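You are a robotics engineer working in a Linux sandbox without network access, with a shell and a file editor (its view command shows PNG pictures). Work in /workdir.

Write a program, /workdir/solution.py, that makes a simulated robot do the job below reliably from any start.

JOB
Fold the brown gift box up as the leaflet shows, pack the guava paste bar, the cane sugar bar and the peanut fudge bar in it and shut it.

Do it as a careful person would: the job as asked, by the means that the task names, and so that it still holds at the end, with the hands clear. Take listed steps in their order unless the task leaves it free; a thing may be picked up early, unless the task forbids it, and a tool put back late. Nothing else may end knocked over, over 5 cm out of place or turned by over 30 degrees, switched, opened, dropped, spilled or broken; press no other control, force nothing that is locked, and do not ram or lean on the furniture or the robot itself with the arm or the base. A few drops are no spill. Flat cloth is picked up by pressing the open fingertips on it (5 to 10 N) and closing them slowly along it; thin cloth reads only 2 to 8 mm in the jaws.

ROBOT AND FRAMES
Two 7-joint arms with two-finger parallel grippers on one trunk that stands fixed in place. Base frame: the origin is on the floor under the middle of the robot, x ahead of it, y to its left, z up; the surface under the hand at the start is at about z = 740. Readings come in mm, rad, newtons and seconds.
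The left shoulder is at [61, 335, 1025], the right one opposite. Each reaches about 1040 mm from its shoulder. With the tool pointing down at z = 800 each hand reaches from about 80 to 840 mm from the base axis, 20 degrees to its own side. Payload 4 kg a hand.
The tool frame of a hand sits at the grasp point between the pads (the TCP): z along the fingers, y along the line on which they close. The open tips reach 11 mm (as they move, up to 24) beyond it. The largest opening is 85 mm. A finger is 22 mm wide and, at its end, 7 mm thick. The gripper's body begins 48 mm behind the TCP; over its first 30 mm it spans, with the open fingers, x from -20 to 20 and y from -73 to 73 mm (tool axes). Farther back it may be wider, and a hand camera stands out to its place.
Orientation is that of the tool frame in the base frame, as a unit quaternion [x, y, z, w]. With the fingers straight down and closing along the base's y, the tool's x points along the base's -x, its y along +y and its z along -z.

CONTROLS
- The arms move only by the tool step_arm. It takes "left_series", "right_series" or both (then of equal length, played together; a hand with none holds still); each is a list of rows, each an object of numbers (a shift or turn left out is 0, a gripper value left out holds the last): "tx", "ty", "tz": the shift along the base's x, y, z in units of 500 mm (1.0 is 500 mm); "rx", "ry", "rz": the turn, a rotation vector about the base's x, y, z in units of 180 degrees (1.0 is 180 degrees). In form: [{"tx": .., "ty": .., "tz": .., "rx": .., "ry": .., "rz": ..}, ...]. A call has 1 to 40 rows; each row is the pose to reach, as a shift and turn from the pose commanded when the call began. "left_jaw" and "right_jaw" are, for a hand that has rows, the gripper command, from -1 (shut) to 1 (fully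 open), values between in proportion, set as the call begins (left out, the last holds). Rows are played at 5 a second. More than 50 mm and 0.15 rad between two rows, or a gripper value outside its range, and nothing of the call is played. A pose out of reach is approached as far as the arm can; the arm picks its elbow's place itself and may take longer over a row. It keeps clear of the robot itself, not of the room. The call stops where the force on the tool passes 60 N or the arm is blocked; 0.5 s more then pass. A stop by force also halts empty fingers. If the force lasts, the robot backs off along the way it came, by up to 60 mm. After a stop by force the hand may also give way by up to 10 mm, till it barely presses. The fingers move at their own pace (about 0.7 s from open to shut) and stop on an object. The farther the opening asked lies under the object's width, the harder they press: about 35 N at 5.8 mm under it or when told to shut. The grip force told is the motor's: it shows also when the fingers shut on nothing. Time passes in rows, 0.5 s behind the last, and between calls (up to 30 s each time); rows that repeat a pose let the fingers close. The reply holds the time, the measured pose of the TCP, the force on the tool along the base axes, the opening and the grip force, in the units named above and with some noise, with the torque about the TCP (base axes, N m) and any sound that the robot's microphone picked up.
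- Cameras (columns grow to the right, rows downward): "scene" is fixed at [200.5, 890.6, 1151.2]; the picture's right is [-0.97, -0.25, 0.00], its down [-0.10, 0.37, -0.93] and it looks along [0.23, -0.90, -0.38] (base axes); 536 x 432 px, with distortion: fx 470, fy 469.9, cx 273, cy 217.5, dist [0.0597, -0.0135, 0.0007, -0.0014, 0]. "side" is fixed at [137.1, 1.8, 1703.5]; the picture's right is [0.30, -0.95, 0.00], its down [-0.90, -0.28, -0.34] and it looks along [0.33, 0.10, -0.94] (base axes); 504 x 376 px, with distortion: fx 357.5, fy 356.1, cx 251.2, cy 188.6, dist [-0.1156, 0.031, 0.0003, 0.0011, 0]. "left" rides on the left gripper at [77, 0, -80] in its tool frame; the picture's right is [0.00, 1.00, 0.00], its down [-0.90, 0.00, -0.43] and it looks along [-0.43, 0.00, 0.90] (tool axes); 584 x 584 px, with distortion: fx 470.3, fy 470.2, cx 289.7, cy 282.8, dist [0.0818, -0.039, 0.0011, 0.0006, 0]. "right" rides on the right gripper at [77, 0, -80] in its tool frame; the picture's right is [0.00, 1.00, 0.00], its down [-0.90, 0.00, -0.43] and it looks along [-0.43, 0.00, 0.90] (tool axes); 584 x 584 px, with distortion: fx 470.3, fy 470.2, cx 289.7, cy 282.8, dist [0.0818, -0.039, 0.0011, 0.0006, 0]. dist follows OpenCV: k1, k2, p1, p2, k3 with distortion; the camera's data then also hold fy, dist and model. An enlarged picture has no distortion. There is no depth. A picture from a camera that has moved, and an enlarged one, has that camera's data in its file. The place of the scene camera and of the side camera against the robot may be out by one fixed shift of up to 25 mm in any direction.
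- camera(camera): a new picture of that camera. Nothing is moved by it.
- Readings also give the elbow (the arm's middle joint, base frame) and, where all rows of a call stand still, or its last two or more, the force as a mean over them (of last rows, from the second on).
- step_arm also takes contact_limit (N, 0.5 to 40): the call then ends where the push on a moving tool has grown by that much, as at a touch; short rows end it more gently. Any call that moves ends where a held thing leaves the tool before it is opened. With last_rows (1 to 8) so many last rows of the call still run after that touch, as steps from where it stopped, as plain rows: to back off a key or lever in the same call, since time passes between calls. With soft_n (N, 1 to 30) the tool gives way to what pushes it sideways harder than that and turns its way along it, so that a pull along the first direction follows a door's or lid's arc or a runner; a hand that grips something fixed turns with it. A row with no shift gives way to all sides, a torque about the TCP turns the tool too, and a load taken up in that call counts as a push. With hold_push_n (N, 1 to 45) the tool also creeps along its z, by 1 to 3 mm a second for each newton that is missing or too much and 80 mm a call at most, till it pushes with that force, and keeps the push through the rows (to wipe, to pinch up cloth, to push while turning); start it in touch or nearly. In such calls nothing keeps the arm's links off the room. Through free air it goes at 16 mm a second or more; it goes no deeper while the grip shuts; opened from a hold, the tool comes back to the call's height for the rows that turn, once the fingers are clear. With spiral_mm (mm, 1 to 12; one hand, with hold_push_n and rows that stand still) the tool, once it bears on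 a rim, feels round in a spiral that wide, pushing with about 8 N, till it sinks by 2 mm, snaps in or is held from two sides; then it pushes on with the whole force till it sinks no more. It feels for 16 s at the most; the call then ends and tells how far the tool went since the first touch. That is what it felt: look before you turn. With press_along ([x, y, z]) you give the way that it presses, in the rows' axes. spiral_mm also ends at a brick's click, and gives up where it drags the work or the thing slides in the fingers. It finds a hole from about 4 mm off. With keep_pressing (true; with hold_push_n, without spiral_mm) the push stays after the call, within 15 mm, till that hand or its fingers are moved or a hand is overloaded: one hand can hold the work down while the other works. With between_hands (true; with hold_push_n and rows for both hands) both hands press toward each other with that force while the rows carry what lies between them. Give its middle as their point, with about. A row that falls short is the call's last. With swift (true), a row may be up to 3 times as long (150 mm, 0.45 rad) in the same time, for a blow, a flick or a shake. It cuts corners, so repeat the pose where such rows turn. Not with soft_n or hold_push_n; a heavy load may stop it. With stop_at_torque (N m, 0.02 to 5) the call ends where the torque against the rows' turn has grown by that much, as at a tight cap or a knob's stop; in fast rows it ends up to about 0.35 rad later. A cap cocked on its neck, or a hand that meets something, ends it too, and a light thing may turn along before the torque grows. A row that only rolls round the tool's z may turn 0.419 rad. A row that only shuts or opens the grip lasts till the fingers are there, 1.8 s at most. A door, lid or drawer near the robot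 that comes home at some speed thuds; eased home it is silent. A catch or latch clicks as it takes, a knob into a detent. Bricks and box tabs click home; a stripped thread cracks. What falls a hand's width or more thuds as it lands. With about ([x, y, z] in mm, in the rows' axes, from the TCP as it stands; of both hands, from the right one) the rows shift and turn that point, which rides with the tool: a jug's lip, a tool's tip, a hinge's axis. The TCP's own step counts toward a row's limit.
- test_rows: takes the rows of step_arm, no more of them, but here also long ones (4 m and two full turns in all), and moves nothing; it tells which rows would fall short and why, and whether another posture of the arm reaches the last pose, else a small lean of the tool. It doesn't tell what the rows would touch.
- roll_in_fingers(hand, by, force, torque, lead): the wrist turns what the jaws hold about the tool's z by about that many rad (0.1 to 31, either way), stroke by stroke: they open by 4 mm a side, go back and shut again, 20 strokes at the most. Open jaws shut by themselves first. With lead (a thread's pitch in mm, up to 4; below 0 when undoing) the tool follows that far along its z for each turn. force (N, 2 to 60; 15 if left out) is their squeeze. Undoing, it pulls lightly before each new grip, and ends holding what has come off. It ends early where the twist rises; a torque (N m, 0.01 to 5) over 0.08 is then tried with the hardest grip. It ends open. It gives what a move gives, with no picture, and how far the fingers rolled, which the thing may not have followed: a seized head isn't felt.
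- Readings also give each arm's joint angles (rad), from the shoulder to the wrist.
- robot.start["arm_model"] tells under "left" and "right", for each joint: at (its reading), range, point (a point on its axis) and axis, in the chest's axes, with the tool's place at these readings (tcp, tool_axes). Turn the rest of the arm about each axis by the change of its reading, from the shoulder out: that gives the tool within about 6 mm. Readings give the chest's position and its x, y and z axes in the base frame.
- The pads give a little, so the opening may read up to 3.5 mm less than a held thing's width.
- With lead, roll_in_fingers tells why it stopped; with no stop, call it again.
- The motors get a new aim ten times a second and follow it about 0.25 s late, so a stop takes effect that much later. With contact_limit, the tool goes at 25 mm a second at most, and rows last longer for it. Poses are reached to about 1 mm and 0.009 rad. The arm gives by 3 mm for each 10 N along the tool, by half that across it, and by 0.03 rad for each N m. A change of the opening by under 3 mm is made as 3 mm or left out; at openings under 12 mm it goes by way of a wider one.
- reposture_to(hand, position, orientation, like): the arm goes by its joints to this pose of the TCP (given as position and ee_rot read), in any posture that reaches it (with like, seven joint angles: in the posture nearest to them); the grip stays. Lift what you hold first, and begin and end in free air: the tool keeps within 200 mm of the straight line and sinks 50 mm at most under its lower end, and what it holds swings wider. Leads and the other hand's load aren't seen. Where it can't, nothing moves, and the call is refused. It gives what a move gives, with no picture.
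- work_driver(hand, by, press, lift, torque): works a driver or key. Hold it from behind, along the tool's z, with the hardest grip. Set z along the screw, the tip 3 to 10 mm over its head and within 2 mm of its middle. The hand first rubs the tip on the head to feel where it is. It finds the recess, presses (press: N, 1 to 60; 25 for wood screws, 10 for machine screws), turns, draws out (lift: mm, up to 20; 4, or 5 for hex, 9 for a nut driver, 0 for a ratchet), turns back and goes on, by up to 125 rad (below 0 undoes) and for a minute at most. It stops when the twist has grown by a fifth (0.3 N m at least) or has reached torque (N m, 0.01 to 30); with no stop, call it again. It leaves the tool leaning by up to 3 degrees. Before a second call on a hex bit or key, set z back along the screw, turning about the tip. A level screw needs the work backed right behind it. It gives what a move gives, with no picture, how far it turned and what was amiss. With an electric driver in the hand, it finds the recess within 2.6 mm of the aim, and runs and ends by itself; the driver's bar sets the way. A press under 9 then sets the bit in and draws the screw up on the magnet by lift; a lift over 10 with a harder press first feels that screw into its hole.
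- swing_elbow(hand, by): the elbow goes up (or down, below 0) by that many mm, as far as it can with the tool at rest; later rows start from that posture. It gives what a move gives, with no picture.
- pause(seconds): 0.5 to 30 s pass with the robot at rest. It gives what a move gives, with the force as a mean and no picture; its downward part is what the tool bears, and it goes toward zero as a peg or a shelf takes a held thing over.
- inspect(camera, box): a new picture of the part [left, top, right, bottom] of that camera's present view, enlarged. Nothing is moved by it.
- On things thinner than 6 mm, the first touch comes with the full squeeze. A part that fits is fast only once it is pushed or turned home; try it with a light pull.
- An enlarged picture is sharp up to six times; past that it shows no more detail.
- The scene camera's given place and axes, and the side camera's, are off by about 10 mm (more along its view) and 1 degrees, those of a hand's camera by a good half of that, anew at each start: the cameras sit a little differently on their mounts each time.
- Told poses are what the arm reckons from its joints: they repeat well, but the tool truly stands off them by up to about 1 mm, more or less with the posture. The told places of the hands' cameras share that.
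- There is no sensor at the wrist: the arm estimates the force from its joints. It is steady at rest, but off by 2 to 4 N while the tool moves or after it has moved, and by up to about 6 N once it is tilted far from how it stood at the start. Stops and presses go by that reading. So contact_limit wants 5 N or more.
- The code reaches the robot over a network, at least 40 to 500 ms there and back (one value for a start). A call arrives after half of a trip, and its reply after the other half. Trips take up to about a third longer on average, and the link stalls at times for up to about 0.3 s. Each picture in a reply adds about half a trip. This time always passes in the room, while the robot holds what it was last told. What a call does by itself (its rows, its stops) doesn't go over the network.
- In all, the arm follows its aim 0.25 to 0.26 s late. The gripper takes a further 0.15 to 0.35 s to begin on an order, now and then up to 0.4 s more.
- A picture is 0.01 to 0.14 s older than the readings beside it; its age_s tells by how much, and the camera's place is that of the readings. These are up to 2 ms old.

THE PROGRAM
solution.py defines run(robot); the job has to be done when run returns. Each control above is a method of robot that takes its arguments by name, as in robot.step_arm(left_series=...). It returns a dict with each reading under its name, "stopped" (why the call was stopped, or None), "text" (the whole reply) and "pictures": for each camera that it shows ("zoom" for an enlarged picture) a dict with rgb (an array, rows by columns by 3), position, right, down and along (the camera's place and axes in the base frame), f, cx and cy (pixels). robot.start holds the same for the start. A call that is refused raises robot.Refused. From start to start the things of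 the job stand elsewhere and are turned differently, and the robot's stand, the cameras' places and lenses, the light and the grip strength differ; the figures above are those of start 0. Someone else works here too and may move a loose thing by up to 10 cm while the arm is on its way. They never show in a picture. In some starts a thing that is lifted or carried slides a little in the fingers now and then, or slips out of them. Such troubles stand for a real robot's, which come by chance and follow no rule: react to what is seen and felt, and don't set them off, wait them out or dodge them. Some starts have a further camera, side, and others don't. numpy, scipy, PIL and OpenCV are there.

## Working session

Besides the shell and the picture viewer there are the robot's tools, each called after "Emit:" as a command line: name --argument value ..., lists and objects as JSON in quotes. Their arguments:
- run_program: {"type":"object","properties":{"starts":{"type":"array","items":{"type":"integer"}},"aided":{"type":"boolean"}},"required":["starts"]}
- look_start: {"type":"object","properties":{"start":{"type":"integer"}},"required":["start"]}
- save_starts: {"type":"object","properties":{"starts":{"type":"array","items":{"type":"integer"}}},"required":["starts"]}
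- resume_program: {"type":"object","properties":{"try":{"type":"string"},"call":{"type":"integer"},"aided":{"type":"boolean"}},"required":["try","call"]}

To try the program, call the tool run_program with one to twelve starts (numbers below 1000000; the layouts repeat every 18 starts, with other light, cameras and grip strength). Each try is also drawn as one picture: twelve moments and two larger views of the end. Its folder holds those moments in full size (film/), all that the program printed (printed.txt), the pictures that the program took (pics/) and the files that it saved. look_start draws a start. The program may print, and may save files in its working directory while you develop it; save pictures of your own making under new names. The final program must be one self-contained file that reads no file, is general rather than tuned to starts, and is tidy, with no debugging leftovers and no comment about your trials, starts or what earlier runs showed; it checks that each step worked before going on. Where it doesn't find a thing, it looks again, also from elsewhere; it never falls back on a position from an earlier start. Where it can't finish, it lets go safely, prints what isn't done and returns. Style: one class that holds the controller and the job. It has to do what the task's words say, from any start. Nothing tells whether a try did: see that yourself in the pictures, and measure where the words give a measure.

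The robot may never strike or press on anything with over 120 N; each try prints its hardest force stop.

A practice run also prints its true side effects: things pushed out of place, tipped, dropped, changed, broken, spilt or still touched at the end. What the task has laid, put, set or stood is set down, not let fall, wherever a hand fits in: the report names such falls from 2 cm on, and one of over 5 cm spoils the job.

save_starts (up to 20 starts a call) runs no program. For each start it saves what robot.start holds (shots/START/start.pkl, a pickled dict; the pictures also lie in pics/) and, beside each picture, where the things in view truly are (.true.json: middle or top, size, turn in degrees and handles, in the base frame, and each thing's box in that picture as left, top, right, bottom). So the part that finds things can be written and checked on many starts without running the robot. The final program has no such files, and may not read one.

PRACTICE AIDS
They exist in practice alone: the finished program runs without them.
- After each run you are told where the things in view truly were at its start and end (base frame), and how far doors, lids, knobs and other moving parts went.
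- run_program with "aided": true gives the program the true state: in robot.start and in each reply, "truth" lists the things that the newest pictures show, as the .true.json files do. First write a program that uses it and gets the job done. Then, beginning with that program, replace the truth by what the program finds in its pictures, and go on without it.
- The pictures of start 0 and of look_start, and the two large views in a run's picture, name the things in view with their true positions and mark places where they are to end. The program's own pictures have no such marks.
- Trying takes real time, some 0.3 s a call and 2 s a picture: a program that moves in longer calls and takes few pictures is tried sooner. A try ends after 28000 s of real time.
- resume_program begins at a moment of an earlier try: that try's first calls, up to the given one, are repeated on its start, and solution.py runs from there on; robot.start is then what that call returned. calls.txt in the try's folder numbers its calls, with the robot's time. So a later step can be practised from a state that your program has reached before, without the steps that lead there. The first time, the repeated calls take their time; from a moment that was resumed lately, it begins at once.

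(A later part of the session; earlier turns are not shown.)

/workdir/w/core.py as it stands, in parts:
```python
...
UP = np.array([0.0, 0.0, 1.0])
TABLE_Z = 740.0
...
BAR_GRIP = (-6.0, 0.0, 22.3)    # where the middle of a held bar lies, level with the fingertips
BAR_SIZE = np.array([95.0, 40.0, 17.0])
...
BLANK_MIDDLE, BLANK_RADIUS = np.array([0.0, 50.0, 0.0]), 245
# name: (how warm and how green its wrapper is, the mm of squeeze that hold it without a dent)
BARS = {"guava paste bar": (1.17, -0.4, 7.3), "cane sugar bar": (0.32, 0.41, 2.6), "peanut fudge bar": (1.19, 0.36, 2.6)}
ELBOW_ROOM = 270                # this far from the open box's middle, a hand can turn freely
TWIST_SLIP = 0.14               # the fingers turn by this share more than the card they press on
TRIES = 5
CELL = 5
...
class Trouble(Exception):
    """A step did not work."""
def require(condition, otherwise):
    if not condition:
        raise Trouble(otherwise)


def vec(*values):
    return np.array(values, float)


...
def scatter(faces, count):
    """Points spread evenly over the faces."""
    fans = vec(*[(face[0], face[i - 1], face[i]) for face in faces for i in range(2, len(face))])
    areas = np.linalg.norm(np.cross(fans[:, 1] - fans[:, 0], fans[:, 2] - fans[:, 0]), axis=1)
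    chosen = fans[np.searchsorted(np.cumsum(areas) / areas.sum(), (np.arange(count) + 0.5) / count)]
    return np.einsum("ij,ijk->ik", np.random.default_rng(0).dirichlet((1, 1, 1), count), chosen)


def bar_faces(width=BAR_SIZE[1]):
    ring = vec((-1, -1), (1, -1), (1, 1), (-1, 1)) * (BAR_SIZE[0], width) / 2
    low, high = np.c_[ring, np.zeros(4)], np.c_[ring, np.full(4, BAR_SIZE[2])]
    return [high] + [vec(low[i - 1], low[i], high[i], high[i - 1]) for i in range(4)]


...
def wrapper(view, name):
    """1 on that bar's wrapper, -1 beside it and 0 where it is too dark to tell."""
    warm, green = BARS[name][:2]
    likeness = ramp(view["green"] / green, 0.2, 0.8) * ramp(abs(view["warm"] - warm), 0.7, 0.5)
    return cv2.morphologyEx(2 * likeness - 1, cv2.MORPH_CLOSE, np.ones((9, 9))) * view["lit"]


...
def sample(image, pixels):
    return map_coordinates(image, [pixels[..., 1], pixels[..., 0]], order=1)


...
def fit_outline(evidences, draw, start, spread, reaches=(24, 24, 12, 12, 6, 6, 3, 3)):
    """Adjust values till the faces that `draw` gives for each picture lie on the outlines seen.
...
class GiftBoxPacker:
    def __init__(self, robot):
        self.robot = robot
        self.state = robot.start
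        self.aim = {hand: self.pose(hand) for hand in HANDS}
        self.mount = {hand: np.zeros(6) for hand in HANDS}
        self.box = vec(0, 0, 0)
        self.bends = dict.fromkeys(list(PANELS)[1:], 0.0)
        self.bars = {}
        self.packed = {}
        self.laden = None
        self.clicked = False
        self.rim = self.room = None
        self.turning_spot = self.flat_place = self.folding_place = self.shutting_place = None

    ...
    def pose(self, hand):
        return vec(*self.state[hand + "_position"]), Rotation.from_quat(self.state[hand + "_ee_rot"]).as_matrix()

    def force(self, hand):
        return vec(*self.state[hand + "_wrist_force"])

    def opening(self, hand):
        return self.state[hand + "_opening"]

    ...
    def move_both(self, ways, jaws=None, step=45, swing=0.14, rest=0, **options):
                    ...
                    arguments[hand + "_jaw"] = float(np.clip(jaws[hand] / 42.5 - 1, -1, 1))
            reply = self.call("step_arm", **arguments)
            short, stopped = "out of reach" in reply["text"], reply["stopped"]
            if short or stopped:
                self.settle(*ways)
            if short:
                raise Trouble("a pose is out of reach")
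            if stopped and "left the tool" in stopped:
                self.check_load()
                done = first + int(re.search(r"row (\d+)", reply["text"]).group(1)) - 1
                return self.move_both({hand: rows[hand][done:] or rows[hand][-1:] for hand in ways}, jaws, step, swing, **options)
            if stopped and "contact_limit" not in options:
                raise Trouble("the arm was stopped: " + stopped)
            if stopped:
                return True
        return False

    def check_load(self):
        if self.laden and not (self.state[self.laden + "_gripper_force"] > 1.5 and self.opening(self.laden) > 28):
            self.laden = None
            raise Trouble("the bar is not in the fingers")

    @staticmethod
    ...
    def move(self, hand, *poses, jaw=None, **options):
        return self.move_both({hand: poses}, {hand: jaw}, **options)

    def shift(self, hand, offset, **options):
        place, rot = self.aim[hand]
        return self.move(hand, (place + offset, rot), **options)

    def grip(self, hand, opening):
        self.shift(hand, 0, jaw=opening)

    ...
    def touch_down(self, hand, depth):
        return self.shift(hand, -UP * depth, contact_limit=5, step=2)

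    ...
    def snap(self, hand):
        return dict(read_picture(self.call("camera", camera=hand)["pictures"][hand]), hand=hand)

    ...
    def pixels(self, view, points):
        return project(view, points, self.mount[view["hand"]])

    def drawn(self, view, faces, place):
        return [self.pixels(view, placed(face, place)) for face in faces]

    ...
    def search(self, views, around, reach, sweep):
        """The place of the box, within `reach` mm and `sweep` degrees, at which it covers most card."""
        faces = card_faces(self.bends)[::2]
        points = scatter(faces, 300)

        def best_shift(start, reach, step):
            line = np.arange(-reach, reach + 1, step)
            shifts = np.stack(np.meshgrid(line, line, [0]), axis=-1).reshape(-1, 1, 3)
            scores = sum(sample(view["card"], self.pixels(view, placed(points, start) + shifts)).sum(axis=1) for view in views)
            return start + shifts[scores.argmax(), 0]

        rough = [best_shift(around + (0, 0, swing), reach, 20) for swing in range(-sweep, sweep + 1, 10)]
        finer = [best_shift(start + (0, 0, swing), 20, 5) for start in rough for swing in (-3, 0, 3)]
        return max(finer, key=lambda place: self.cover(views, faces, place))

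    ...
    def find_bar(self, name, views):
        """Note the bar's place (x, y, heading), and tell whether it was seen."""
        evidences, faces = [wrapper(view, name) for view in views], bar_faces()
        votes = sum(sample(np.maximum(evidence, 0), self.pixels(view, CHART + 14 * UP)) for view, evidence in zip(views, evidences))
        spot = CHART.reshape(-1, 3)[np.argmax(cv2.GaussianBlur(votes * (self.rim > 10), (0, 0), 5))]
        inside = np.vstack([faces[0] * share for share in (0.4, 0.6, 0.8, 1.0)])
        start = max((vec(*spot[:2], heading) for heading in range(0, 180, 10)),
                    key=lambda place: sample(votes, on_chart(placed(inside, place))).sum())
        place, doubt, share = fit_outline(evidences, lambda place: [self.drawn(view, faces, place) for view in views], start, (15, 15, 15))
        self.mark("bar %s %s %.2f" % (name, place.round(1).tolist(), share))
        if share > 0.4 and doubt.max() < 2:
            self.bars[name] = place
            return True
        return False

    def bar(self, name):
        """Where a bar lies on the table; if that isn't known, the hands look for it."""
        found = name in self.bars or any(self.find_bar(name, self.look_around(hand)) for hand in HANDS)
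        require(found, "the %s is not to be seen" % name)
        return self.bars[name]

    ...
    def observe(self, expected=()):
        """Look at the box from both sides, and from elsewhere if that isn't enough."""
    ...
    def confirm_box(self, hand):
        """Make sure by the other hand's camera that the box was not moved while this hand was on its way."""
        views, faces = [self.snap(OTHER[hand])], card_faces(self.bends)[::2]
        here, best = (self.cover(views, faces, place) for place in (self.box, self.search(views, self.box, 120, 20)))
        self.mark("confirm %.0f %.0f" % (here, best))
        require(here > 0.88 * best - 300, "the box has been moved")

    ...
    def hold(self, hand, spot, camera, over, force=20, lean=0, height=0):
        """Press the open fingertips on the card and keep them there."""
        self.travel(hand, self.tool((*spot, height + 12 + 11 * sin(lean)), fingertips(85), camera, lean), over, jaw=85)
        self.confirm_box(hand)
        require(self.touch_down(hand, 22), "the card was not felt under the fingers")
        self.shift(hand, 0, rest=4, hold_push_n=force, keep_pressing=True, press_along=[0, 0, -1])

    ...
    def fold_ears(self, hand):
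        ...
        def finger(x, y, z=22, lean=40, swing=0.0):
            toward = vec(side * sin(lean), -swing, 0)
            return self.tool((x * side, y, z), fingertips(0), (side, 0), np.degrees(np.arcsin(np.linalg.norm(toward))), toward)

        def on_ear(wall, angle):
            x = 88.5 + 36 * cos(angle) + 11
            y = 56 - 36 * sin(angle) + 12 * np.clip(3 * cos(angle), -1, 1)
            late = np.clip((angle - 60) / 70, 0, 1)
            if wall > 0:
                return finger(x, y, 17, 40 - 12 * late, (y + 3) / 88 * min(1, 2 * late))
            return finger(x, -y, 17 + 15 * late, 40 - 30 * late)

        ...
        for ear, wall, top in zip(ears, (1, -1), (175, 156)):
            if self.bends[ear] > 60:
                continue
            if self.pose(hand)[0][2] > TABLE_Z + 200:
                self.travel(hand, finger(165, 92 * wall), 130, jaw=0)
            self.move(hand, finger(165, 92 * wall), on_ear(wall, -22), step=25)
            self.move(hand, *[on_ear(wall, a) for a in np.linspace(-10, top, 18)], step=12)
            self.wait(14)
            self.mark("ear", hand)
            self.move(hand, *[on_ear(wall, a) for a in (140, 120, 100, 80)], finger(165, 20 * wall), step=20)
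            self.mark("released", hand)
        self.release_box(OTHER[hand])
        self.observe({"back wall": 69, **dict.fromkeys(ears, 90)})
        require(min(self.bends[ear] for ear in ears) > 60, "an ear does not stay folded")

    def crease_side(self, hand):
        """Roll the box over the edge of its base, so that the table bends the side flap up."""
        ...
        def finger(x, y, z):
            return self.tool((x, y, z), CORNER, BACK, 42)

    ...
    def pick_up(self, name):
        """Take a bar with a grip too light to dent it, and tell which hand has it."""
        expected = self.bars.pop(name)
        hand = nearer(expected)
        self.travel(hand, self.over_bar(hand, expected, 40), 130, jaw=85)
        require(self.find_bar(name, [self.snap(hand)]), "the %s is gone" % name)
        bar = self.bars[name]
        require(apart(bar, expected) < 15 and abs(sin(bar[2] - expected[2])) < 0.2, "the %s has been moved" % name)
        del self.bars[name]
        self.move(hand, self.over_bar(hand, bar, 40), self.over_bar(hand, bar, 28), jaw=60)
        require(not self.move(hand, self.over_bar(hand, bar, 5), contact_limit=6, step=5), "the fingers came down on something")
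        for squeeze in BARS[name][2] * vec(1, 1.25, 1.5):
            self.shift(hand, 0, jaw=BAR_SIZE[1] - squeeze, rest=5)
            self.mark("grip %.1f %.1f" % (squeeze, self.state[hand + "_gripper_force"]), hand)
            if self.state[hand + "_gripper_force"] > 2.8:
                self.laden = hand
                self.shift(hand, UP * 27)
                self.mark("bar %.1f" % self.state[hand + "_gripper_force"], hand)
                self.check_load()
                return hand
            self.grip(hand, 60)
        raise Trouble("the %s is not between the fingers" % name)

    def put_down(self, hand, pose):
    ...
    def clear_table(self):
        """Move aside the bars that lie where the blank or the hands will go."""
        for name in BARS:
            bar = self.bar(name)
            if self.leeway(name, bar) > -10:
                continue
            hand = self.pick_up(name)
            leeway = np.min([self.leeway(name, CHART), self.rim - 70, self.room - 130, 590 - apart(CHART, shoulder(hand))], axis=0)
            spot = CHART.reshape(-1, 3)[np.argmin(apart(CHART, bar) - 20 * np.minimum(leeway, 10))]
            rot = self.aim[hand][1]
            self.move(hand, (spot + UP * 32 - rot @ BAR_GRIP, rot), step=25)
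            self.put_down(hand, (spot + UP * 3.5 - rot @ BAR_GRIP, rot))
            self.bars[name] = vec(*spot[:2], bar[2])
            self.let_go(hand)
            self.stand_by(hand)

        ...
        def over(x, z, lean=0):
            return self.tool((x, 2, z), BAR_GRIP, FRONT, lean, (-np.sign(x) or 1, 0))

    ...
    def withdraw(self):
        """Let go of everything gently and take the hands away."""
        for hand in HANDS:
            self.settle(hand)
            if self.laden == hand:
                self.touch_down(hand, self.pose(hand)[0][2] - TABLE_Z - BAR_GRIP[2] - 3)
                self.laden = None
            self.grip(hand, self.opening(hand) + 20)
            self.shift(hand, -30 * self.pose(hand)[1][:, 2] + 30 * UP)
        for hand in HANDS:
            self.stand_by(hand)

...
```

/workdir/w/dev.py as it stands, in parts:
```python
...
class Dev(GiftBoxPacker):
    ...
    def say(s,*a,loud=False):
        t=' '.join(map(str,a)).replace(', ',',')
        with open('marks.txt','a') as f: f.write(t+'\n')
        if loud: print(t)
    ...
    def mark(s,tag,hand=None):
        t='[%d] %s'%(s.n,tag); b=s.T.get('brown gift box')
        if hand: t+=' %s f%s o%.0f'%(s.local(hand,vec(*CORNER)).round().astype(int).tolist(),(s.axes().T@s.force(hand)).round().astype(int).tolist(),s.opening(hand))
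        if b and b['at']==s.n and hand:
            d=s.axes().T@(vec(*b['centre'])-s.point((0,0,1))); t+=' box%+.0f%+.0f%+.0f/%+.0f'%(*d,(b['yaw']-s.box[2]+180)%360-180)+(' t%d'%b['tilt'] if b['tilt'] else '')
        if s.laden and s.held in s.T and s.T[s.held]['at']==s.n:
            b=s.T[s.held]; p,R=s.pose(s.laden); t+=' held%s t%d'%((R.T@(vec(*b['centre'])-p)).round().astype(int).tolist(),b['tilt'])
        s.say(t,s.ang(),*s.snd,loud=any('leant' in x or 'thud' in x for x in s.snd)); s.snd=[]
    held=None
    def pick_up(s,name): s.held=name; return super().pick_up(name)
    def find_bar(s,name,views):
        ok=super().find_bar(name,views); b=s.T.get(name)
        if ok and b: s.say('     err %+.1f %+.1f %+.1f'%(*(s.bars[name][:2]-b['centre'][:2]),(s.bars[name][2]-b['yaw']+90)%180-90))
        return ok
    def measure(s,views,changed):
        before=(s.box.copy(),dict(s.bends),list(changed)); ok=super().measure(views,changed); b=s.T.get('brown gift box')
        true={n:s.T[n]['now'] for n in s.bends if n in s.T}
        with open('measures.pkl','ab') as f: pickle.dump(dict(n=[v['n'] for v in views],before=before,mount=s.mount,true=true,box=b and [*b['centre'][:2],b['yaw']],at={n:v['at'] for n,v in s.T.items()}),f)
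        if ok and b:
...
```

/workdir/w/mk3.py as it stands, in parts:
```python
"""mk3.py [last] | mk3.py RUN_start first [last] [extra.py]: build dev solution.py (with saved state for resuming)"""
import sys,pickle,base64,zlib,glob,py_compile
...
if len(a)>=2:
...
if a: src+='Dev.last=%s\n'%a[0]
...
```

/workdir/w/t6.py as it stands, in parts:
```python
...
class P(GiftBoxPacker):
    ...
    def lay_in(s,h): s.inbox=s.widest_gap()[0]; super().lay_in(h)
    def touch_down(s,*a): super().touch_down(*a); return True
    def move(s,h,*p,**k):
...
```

```bash
cd /workdir/w && python3 - <<'E'
s=open('core.py').read()
def rep(a,b):
    global s
    assert s.count(a)==1,(s.count(a),a)
    s=s.replace(a,b)
rep("scatter(faces, 300)","scatter(faces, 400)")
rep('''# name: (how warm and how green its wrapper is, the mm of squeeze that hold it without a dent)
BARS = {"guava paste bar": (1.17, -0.4, 7.3), "cane sugar bar": (0.32, 0.41, 2.6), "peanut fudge bar": (1.19, 0.36, 2.6)}
''','''# name: (how warm and how green its wrapper is)
BARS = {"guava paste bar": (1.17, -0.4), "cane sugar bar": (0.32, 0.41), "peanut fudge bar": (1.19, 0.36)}
SQUEEZE = 2.5                   # so far under a bar's width, the fingers hold it without a dent
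''')
rep("TRIES = 5","TRIES = 8")
rep("warm, green = BARS[name][:2]","warm, green = BARS[name]")
rep('''        if self.laden and not (self.state[self.laden + "_gripper_force"] > 1.5 and self.opening(self.laden) > 28):
            self.laden = None
            raise Trouble("the bar is not in the fingers")
''','''        """Make sure that a bar is still in the fingers; a soft one is hardly felt, so the hand's camera has a say."""
        for hand, name in list(self.held.items()):
            self.mark("seen %.2f" % self.seen_held(hand, name), hand)
            if self.state[hand + "_gripper_force"] < 0.5 and self.seen_held(hand, name) < 0.78:
                del self.held[hand]
                raise Trouble("the %s is not in the fingers" % name)

    def seen_held(self, hand, name):
        """How much of the wrapper shows where a held bar's top would be."""
        view, (place, rot) = self.snap(hand), self.pose(hand)
        top = scatter(bar_faces()[:1], 200) * (0.9, 0.9, 0) + BAR_GRIP - 12 * UP
        return np.mean(sample(wrapper(view, name), self.pixels(view, place + top @ rot.T)) > 0)
''')
rep("        self.laden = None\n        self.clicked","        self.held = {}\n        self.clicked")
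rep('''"""Note the bar's place (x, y, heading), and tell whether it was seen."""
        evidences, faces = [wrapper(view, name) for view in views], bar_faces()
''','''"""Note the bar's place and width (x, y, heading, width), and tell whether it was seen."""
        evidences = [wrapper(view, name) for view in views]
''')
rep('''        inside = np.vstack([faces[0] * share for share in (0.4, 0.6, 0.8, 1.0)])
        start = max((vec(*spot[:2], heading) for heading in range(0, 180, 10)),''','''        inside = scatter(bar_faces()[:1], 200)
        start = max((vec(*spot[:2], heading, BAR_SIZE[1]) for heading in range(0, 180, 10)),''')
rep('''        place, doubt, share = fit_outline(evidences, lambda place: [self.drawn(view, faces, place) for view in views], start, (15, 15, 15))
''','''        place, doubt, share = fit_outline(evidences, lambda place: [self.drawn(view, bar_faces(place[3]), place) for view in views],
                                          start, (15, 15, 15, 3))
''')
rep("if share > 0.4 and doubt.max() < 2:","if share > 0.4 and doubt[:3].max() < 2:")
rep('''        for squeeze in BARS[name][2] * vec(1, 1.25, 1.5):
            self.shift(hand, 0, jaw=BAR_SIZE[1] - squeeze, rest=5)
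            self.mark("grip %.1f %.1f" % (squeeze, self.state[hand + "_gripper_force"]), hand)
            if self.state[hand + "_gripper_force"] > 2.8:
                self.laden = hand
                self.shift(hand, UP * 27)
                self.mark("bar %.1f" % self.state[hand + "_gripper_force"], hand)
                self.check_load()
                return hand
            self.grip(hand, 60)
        raise Trouble("the %s is not between the fingers" % name)
''','''        self.shift(hand, 0, jaw=min(BAR_SIZE[1], bar[3] + 1.5) - SQUEEZE, rest=5)
        self.mark("grip %.1f" % self.state[hand + "_gripper_force"], hand)
        self.held[hand] = name
        self.shift(hand, UP * 27)
        self.mark("bar %.1f" % self.state[hand + "_gripper_force"], hand)
        self.check_load()
        return hand
''')
rep('''        self.check_load()
        self.mark("carried", hand)
        self.move(hand, pose, contact_limit=6, step=4)
        self.mark("down", hand)
        self.laden = None
''','''        self.mark("carried %.1f" % self.state[hand + "_gripper_force"], hand)
        self.move(hand, pose, contact_limit=6, step=4)
        self.mark("down", hand)
        del self.held[hand]
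''')
rep('''            if self.laden == hand:
                self.touch_down(hand, self.pose(hand)[0][2] - TABLE_Z - BAR_GRIP[2] - 3)
                self.laden = None
''','''            if self.held.pop(hand, None):
                self.touch_down(hand, self.pose(hand)[0][2] - TABLE_Z - BAR_GRIP[2] - 3)
''')
rep("(y + 3) / 88 * min(1, 2 * late)","(y - 3) / 95 * min(1, 2 * late)")
open('core.py','w').write(s)
d=open('dev.py').read()
d=d.replace('''        if s.laden and s.held in s.T and s.T[s.held]['at']==s.n:
            b=s.T[s.held]; p,R=s.pose(s.laden);''','''        for lh,ln in s.held.items():
          if ln in s.T and s.T[ln]['at']==s.n:
            b=s.T[ln]; p,R=s.pose(lh);''').replace('''    held=None
    def pick_up(s,name): s.held=name; return super().pick_up(name)
''','')
open('dev.py','w').write(d)
E
grep -n "laden" core.py dev.py; sed -n '/def move_both/,/def check_load/p' core.py | tail -22
```

```text
                chunk = rows[hand][first:first + 40]
                arguments[hand + "_series"] = [self.row(self.aim[hand], pose) for pose in chunk]
                self.aim[hand] = chunk[-1]
                if jaws and jaws.get(hand) is not None:
                    arguments[hand + "_jaw"] = float(np.clip(jaws[hand] / 42.5 - 1, -1, 1))
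            reply = self.call("step_arm", **arguments)
            short, stopped = "out of reach" in reply["text"], reply["stopped"]
            if short or stopped:
                self.settle(*ways)
            if short:
                raise Trouble("a pose is out of reach")
            if stopped and "left the tool" in stopped:
                self.check_load()
                done = first + int(re.search(r"row (\d+)", reply["text"]).group(1)) - 1
                return self.move_both({hand: rows[hand][done:] or rows[hand][-1:] for hand in ways}, jaws, step, swing, **options)
            if stopped and "contact_limit" not in options:
                raise Trouble("the arm was stopped: " + stopped)
            if stopped:
                return True
        return False

    def check_load(self):
```

```bash
cd /workdir/w && python3 - <<'E'
s=open('core.py').read()
def rep(a,b):
    global s
    assert s.count(a)==1,(s.count(a),a)
    s=s.replace(a,b)
rep('''            self.move(hand, (spot + UP * 32 - rot @ BAR_GRIP, rot), step=25)
''','''            self.move(hand, (spot + UP * 32 - rot @ BAR_GRIP, rot), step=25)
            self.check_load()
''')
rep('''        self.confirm_box(hand)
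        self.move(hand, over(200 * side, 32)''','''        self.confirm_box(hand)
        self.check_load()
        self.move(hand, over(200 * side, 32)''')
rep('''            self.mark("ear", hand)
            self.move(hand, *[on_ear(wall, a) for a in (140, 120, 100, 80)], finger(165, 20 * wall), step=20)
            self.mark("released", hand)
''','''            self.mark("ear", hand)
            resistance = np.linalg.norm(self.force(hand))
            self.move(hand, *[on_ear(wall, a) for a in (140, 120, 100, 80)], finger(165, 20 * wall), step=20)
            self.mark("released", hand)
            self.bends["back wall"] = 69
            require(resistance < 15, "the hand was held up")
            self.bends[ear] = 90
''')
rep('''        self.observe({"back wall": 69, **dict.fromkeys(ears, 90)})''','''        self.observe({"back wall": 69, **dict.fromkeys(ears, 90)})''')
open('core.py','w').write(s)
E
cd .. && sed -i 's/    def touch_down(s,\*a)/    def seen_held(s,*a): return 1\n    def touch_down(s,*a)/; s/T\[n\]\[.yaw.\]) for n in BARS}/T[n]["yaw"],40) for n in BARS}/' w/t6.py && python3 w/t6.py all 909 | tail -30 | cut -c1-200; python3 w/mk3.py
```

```text
909 [ 623.   60. -180.]  put [493. 424.]  put [631. 449.]  put [ 636. -430.]  drag to [ 623.   60. -180.]Traceback (most recent call last):
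  File "/workdir/w/t6.py", line 35, in <module>
    f(*args)
    ~^^^^^^^
  File "/workdir/w/core.py", line 1017, in pack
    self.lay_in(self.pick_up(name))
                ~~~~~~~~~~~~^^^^^^
  File "/workdir/w/t6.py", line 9, in pick_up
    def pick_up(s,n): s.last_bar=s.bars[n]; s.cur=n; return super().pick_up(n)
                                                            ~~~~~~~~~~~~~~~^^^
  File "/workdir/w/core.py", line 927, in pick_up
    self.shift(hand, 0, jaw=min(BAR_SIZE[1], bar[3] + 1.5) - SQUEEZE, rest=5)
                                             ~~~^^^
IndexError: index 3 is out of bounds for axis 0 with size 3
```

```bash
cd /workdir && sed -i 's/self.bars\[name\] = vec(\*spot\[:2\], bar\[2\])/self.bars[name] = vec(*spot[:2], *bar[2:])/' w/core.py && python3 w/t6.py all 909 | tail -30 | cut -c1-160 | tail -22; python3 w/mk3.py
```

```text
909 [ 623.   60. -180.]  put [493. 424.]  put [631. 449.]  put [ 636. -430.]  drag to [ 623.   60. -180.]  put [546. -41.]  put [546.  41.]  put [546.  -0.]
layout margin 0.36(r6) elbow 1208 clear (436, 'grip', 'grip') arms 439 wristX 512..716
raise the front wall margin 0.36(r6) elbow 1209 clear (196, 'grip', 'grip') arms 196 wristX 513..623
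lift the tuck flap margin 0.36(r6) elbow 1207 clear (307, 'grip', 'grip') arms 339 wristX 515..623
lift the lid margin 0.36(r6) elbow 1202 clear (123, 'wrist', 'grip') arms 164 wristX 522..623
raise the back wall margin 0.36(l6) elbow 1183 clear (185, 'fore', 'fore') arms 185 wristX 376..648
fold the right ears margin 0.32(l6) elbow 1228 clear (134, 'grip', 'grip') arms 148 wristX 458..673
fold the left ears margin 0.38(r6) elbow 1232 clear (134, 'grip', 'grip') arms 148 wristX 458..642
raise the right side margin 0.37(r6) elbow 1128 clear (474, 'fore', 'fore') arms 474 wristX 466..590
raise the left side margin 0.38(r6) elbow 1128 clear (474, 'fore', 'fore') arms 474 wristX 466..590
lock the right side margin -0.09(r7) elbow 1092 clear (127, 'grip', 'cam') arms 128 wristX 424..779
lock the left side margin -0.09(l7) elbow 1097 clear (126, 'cam', 'grip') arms 128 wristX 423..556
pack the guava paste bar margin 0.45(r6) elbow 1213 clear (413, 'fore', 'grip') arms 416 wristX 509..556
pack the cane sugar bar margin 0.45(r6) elbow 1192 clear (395, 'fore', 'grip') arms 404 wristX 509..631
pack the peanut fudge bar margin 0.33(r6) elbow 1202 clear (422, 'grip', 'cam') arms 439 wristX 486..636
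fold the right wing margin -0.02(r7) elbow 1164 clear (168, 'grip', 'grip') arms 236 wristX 500..640
fold the left wing margin -0.02(l7) elbow 1164 clear (168, 'grip', 'grip') arms 236 wristX 509..640
bend the tuck flap margin 0.36(l6) elbow 975 clear (149, 'grip', 'grip') arms 191 wristX 343..610
shut the lid margin 0.36(l6) elbow 1263 clear (131, 'grip', 'grip') arms 133 wristX 343..575
```

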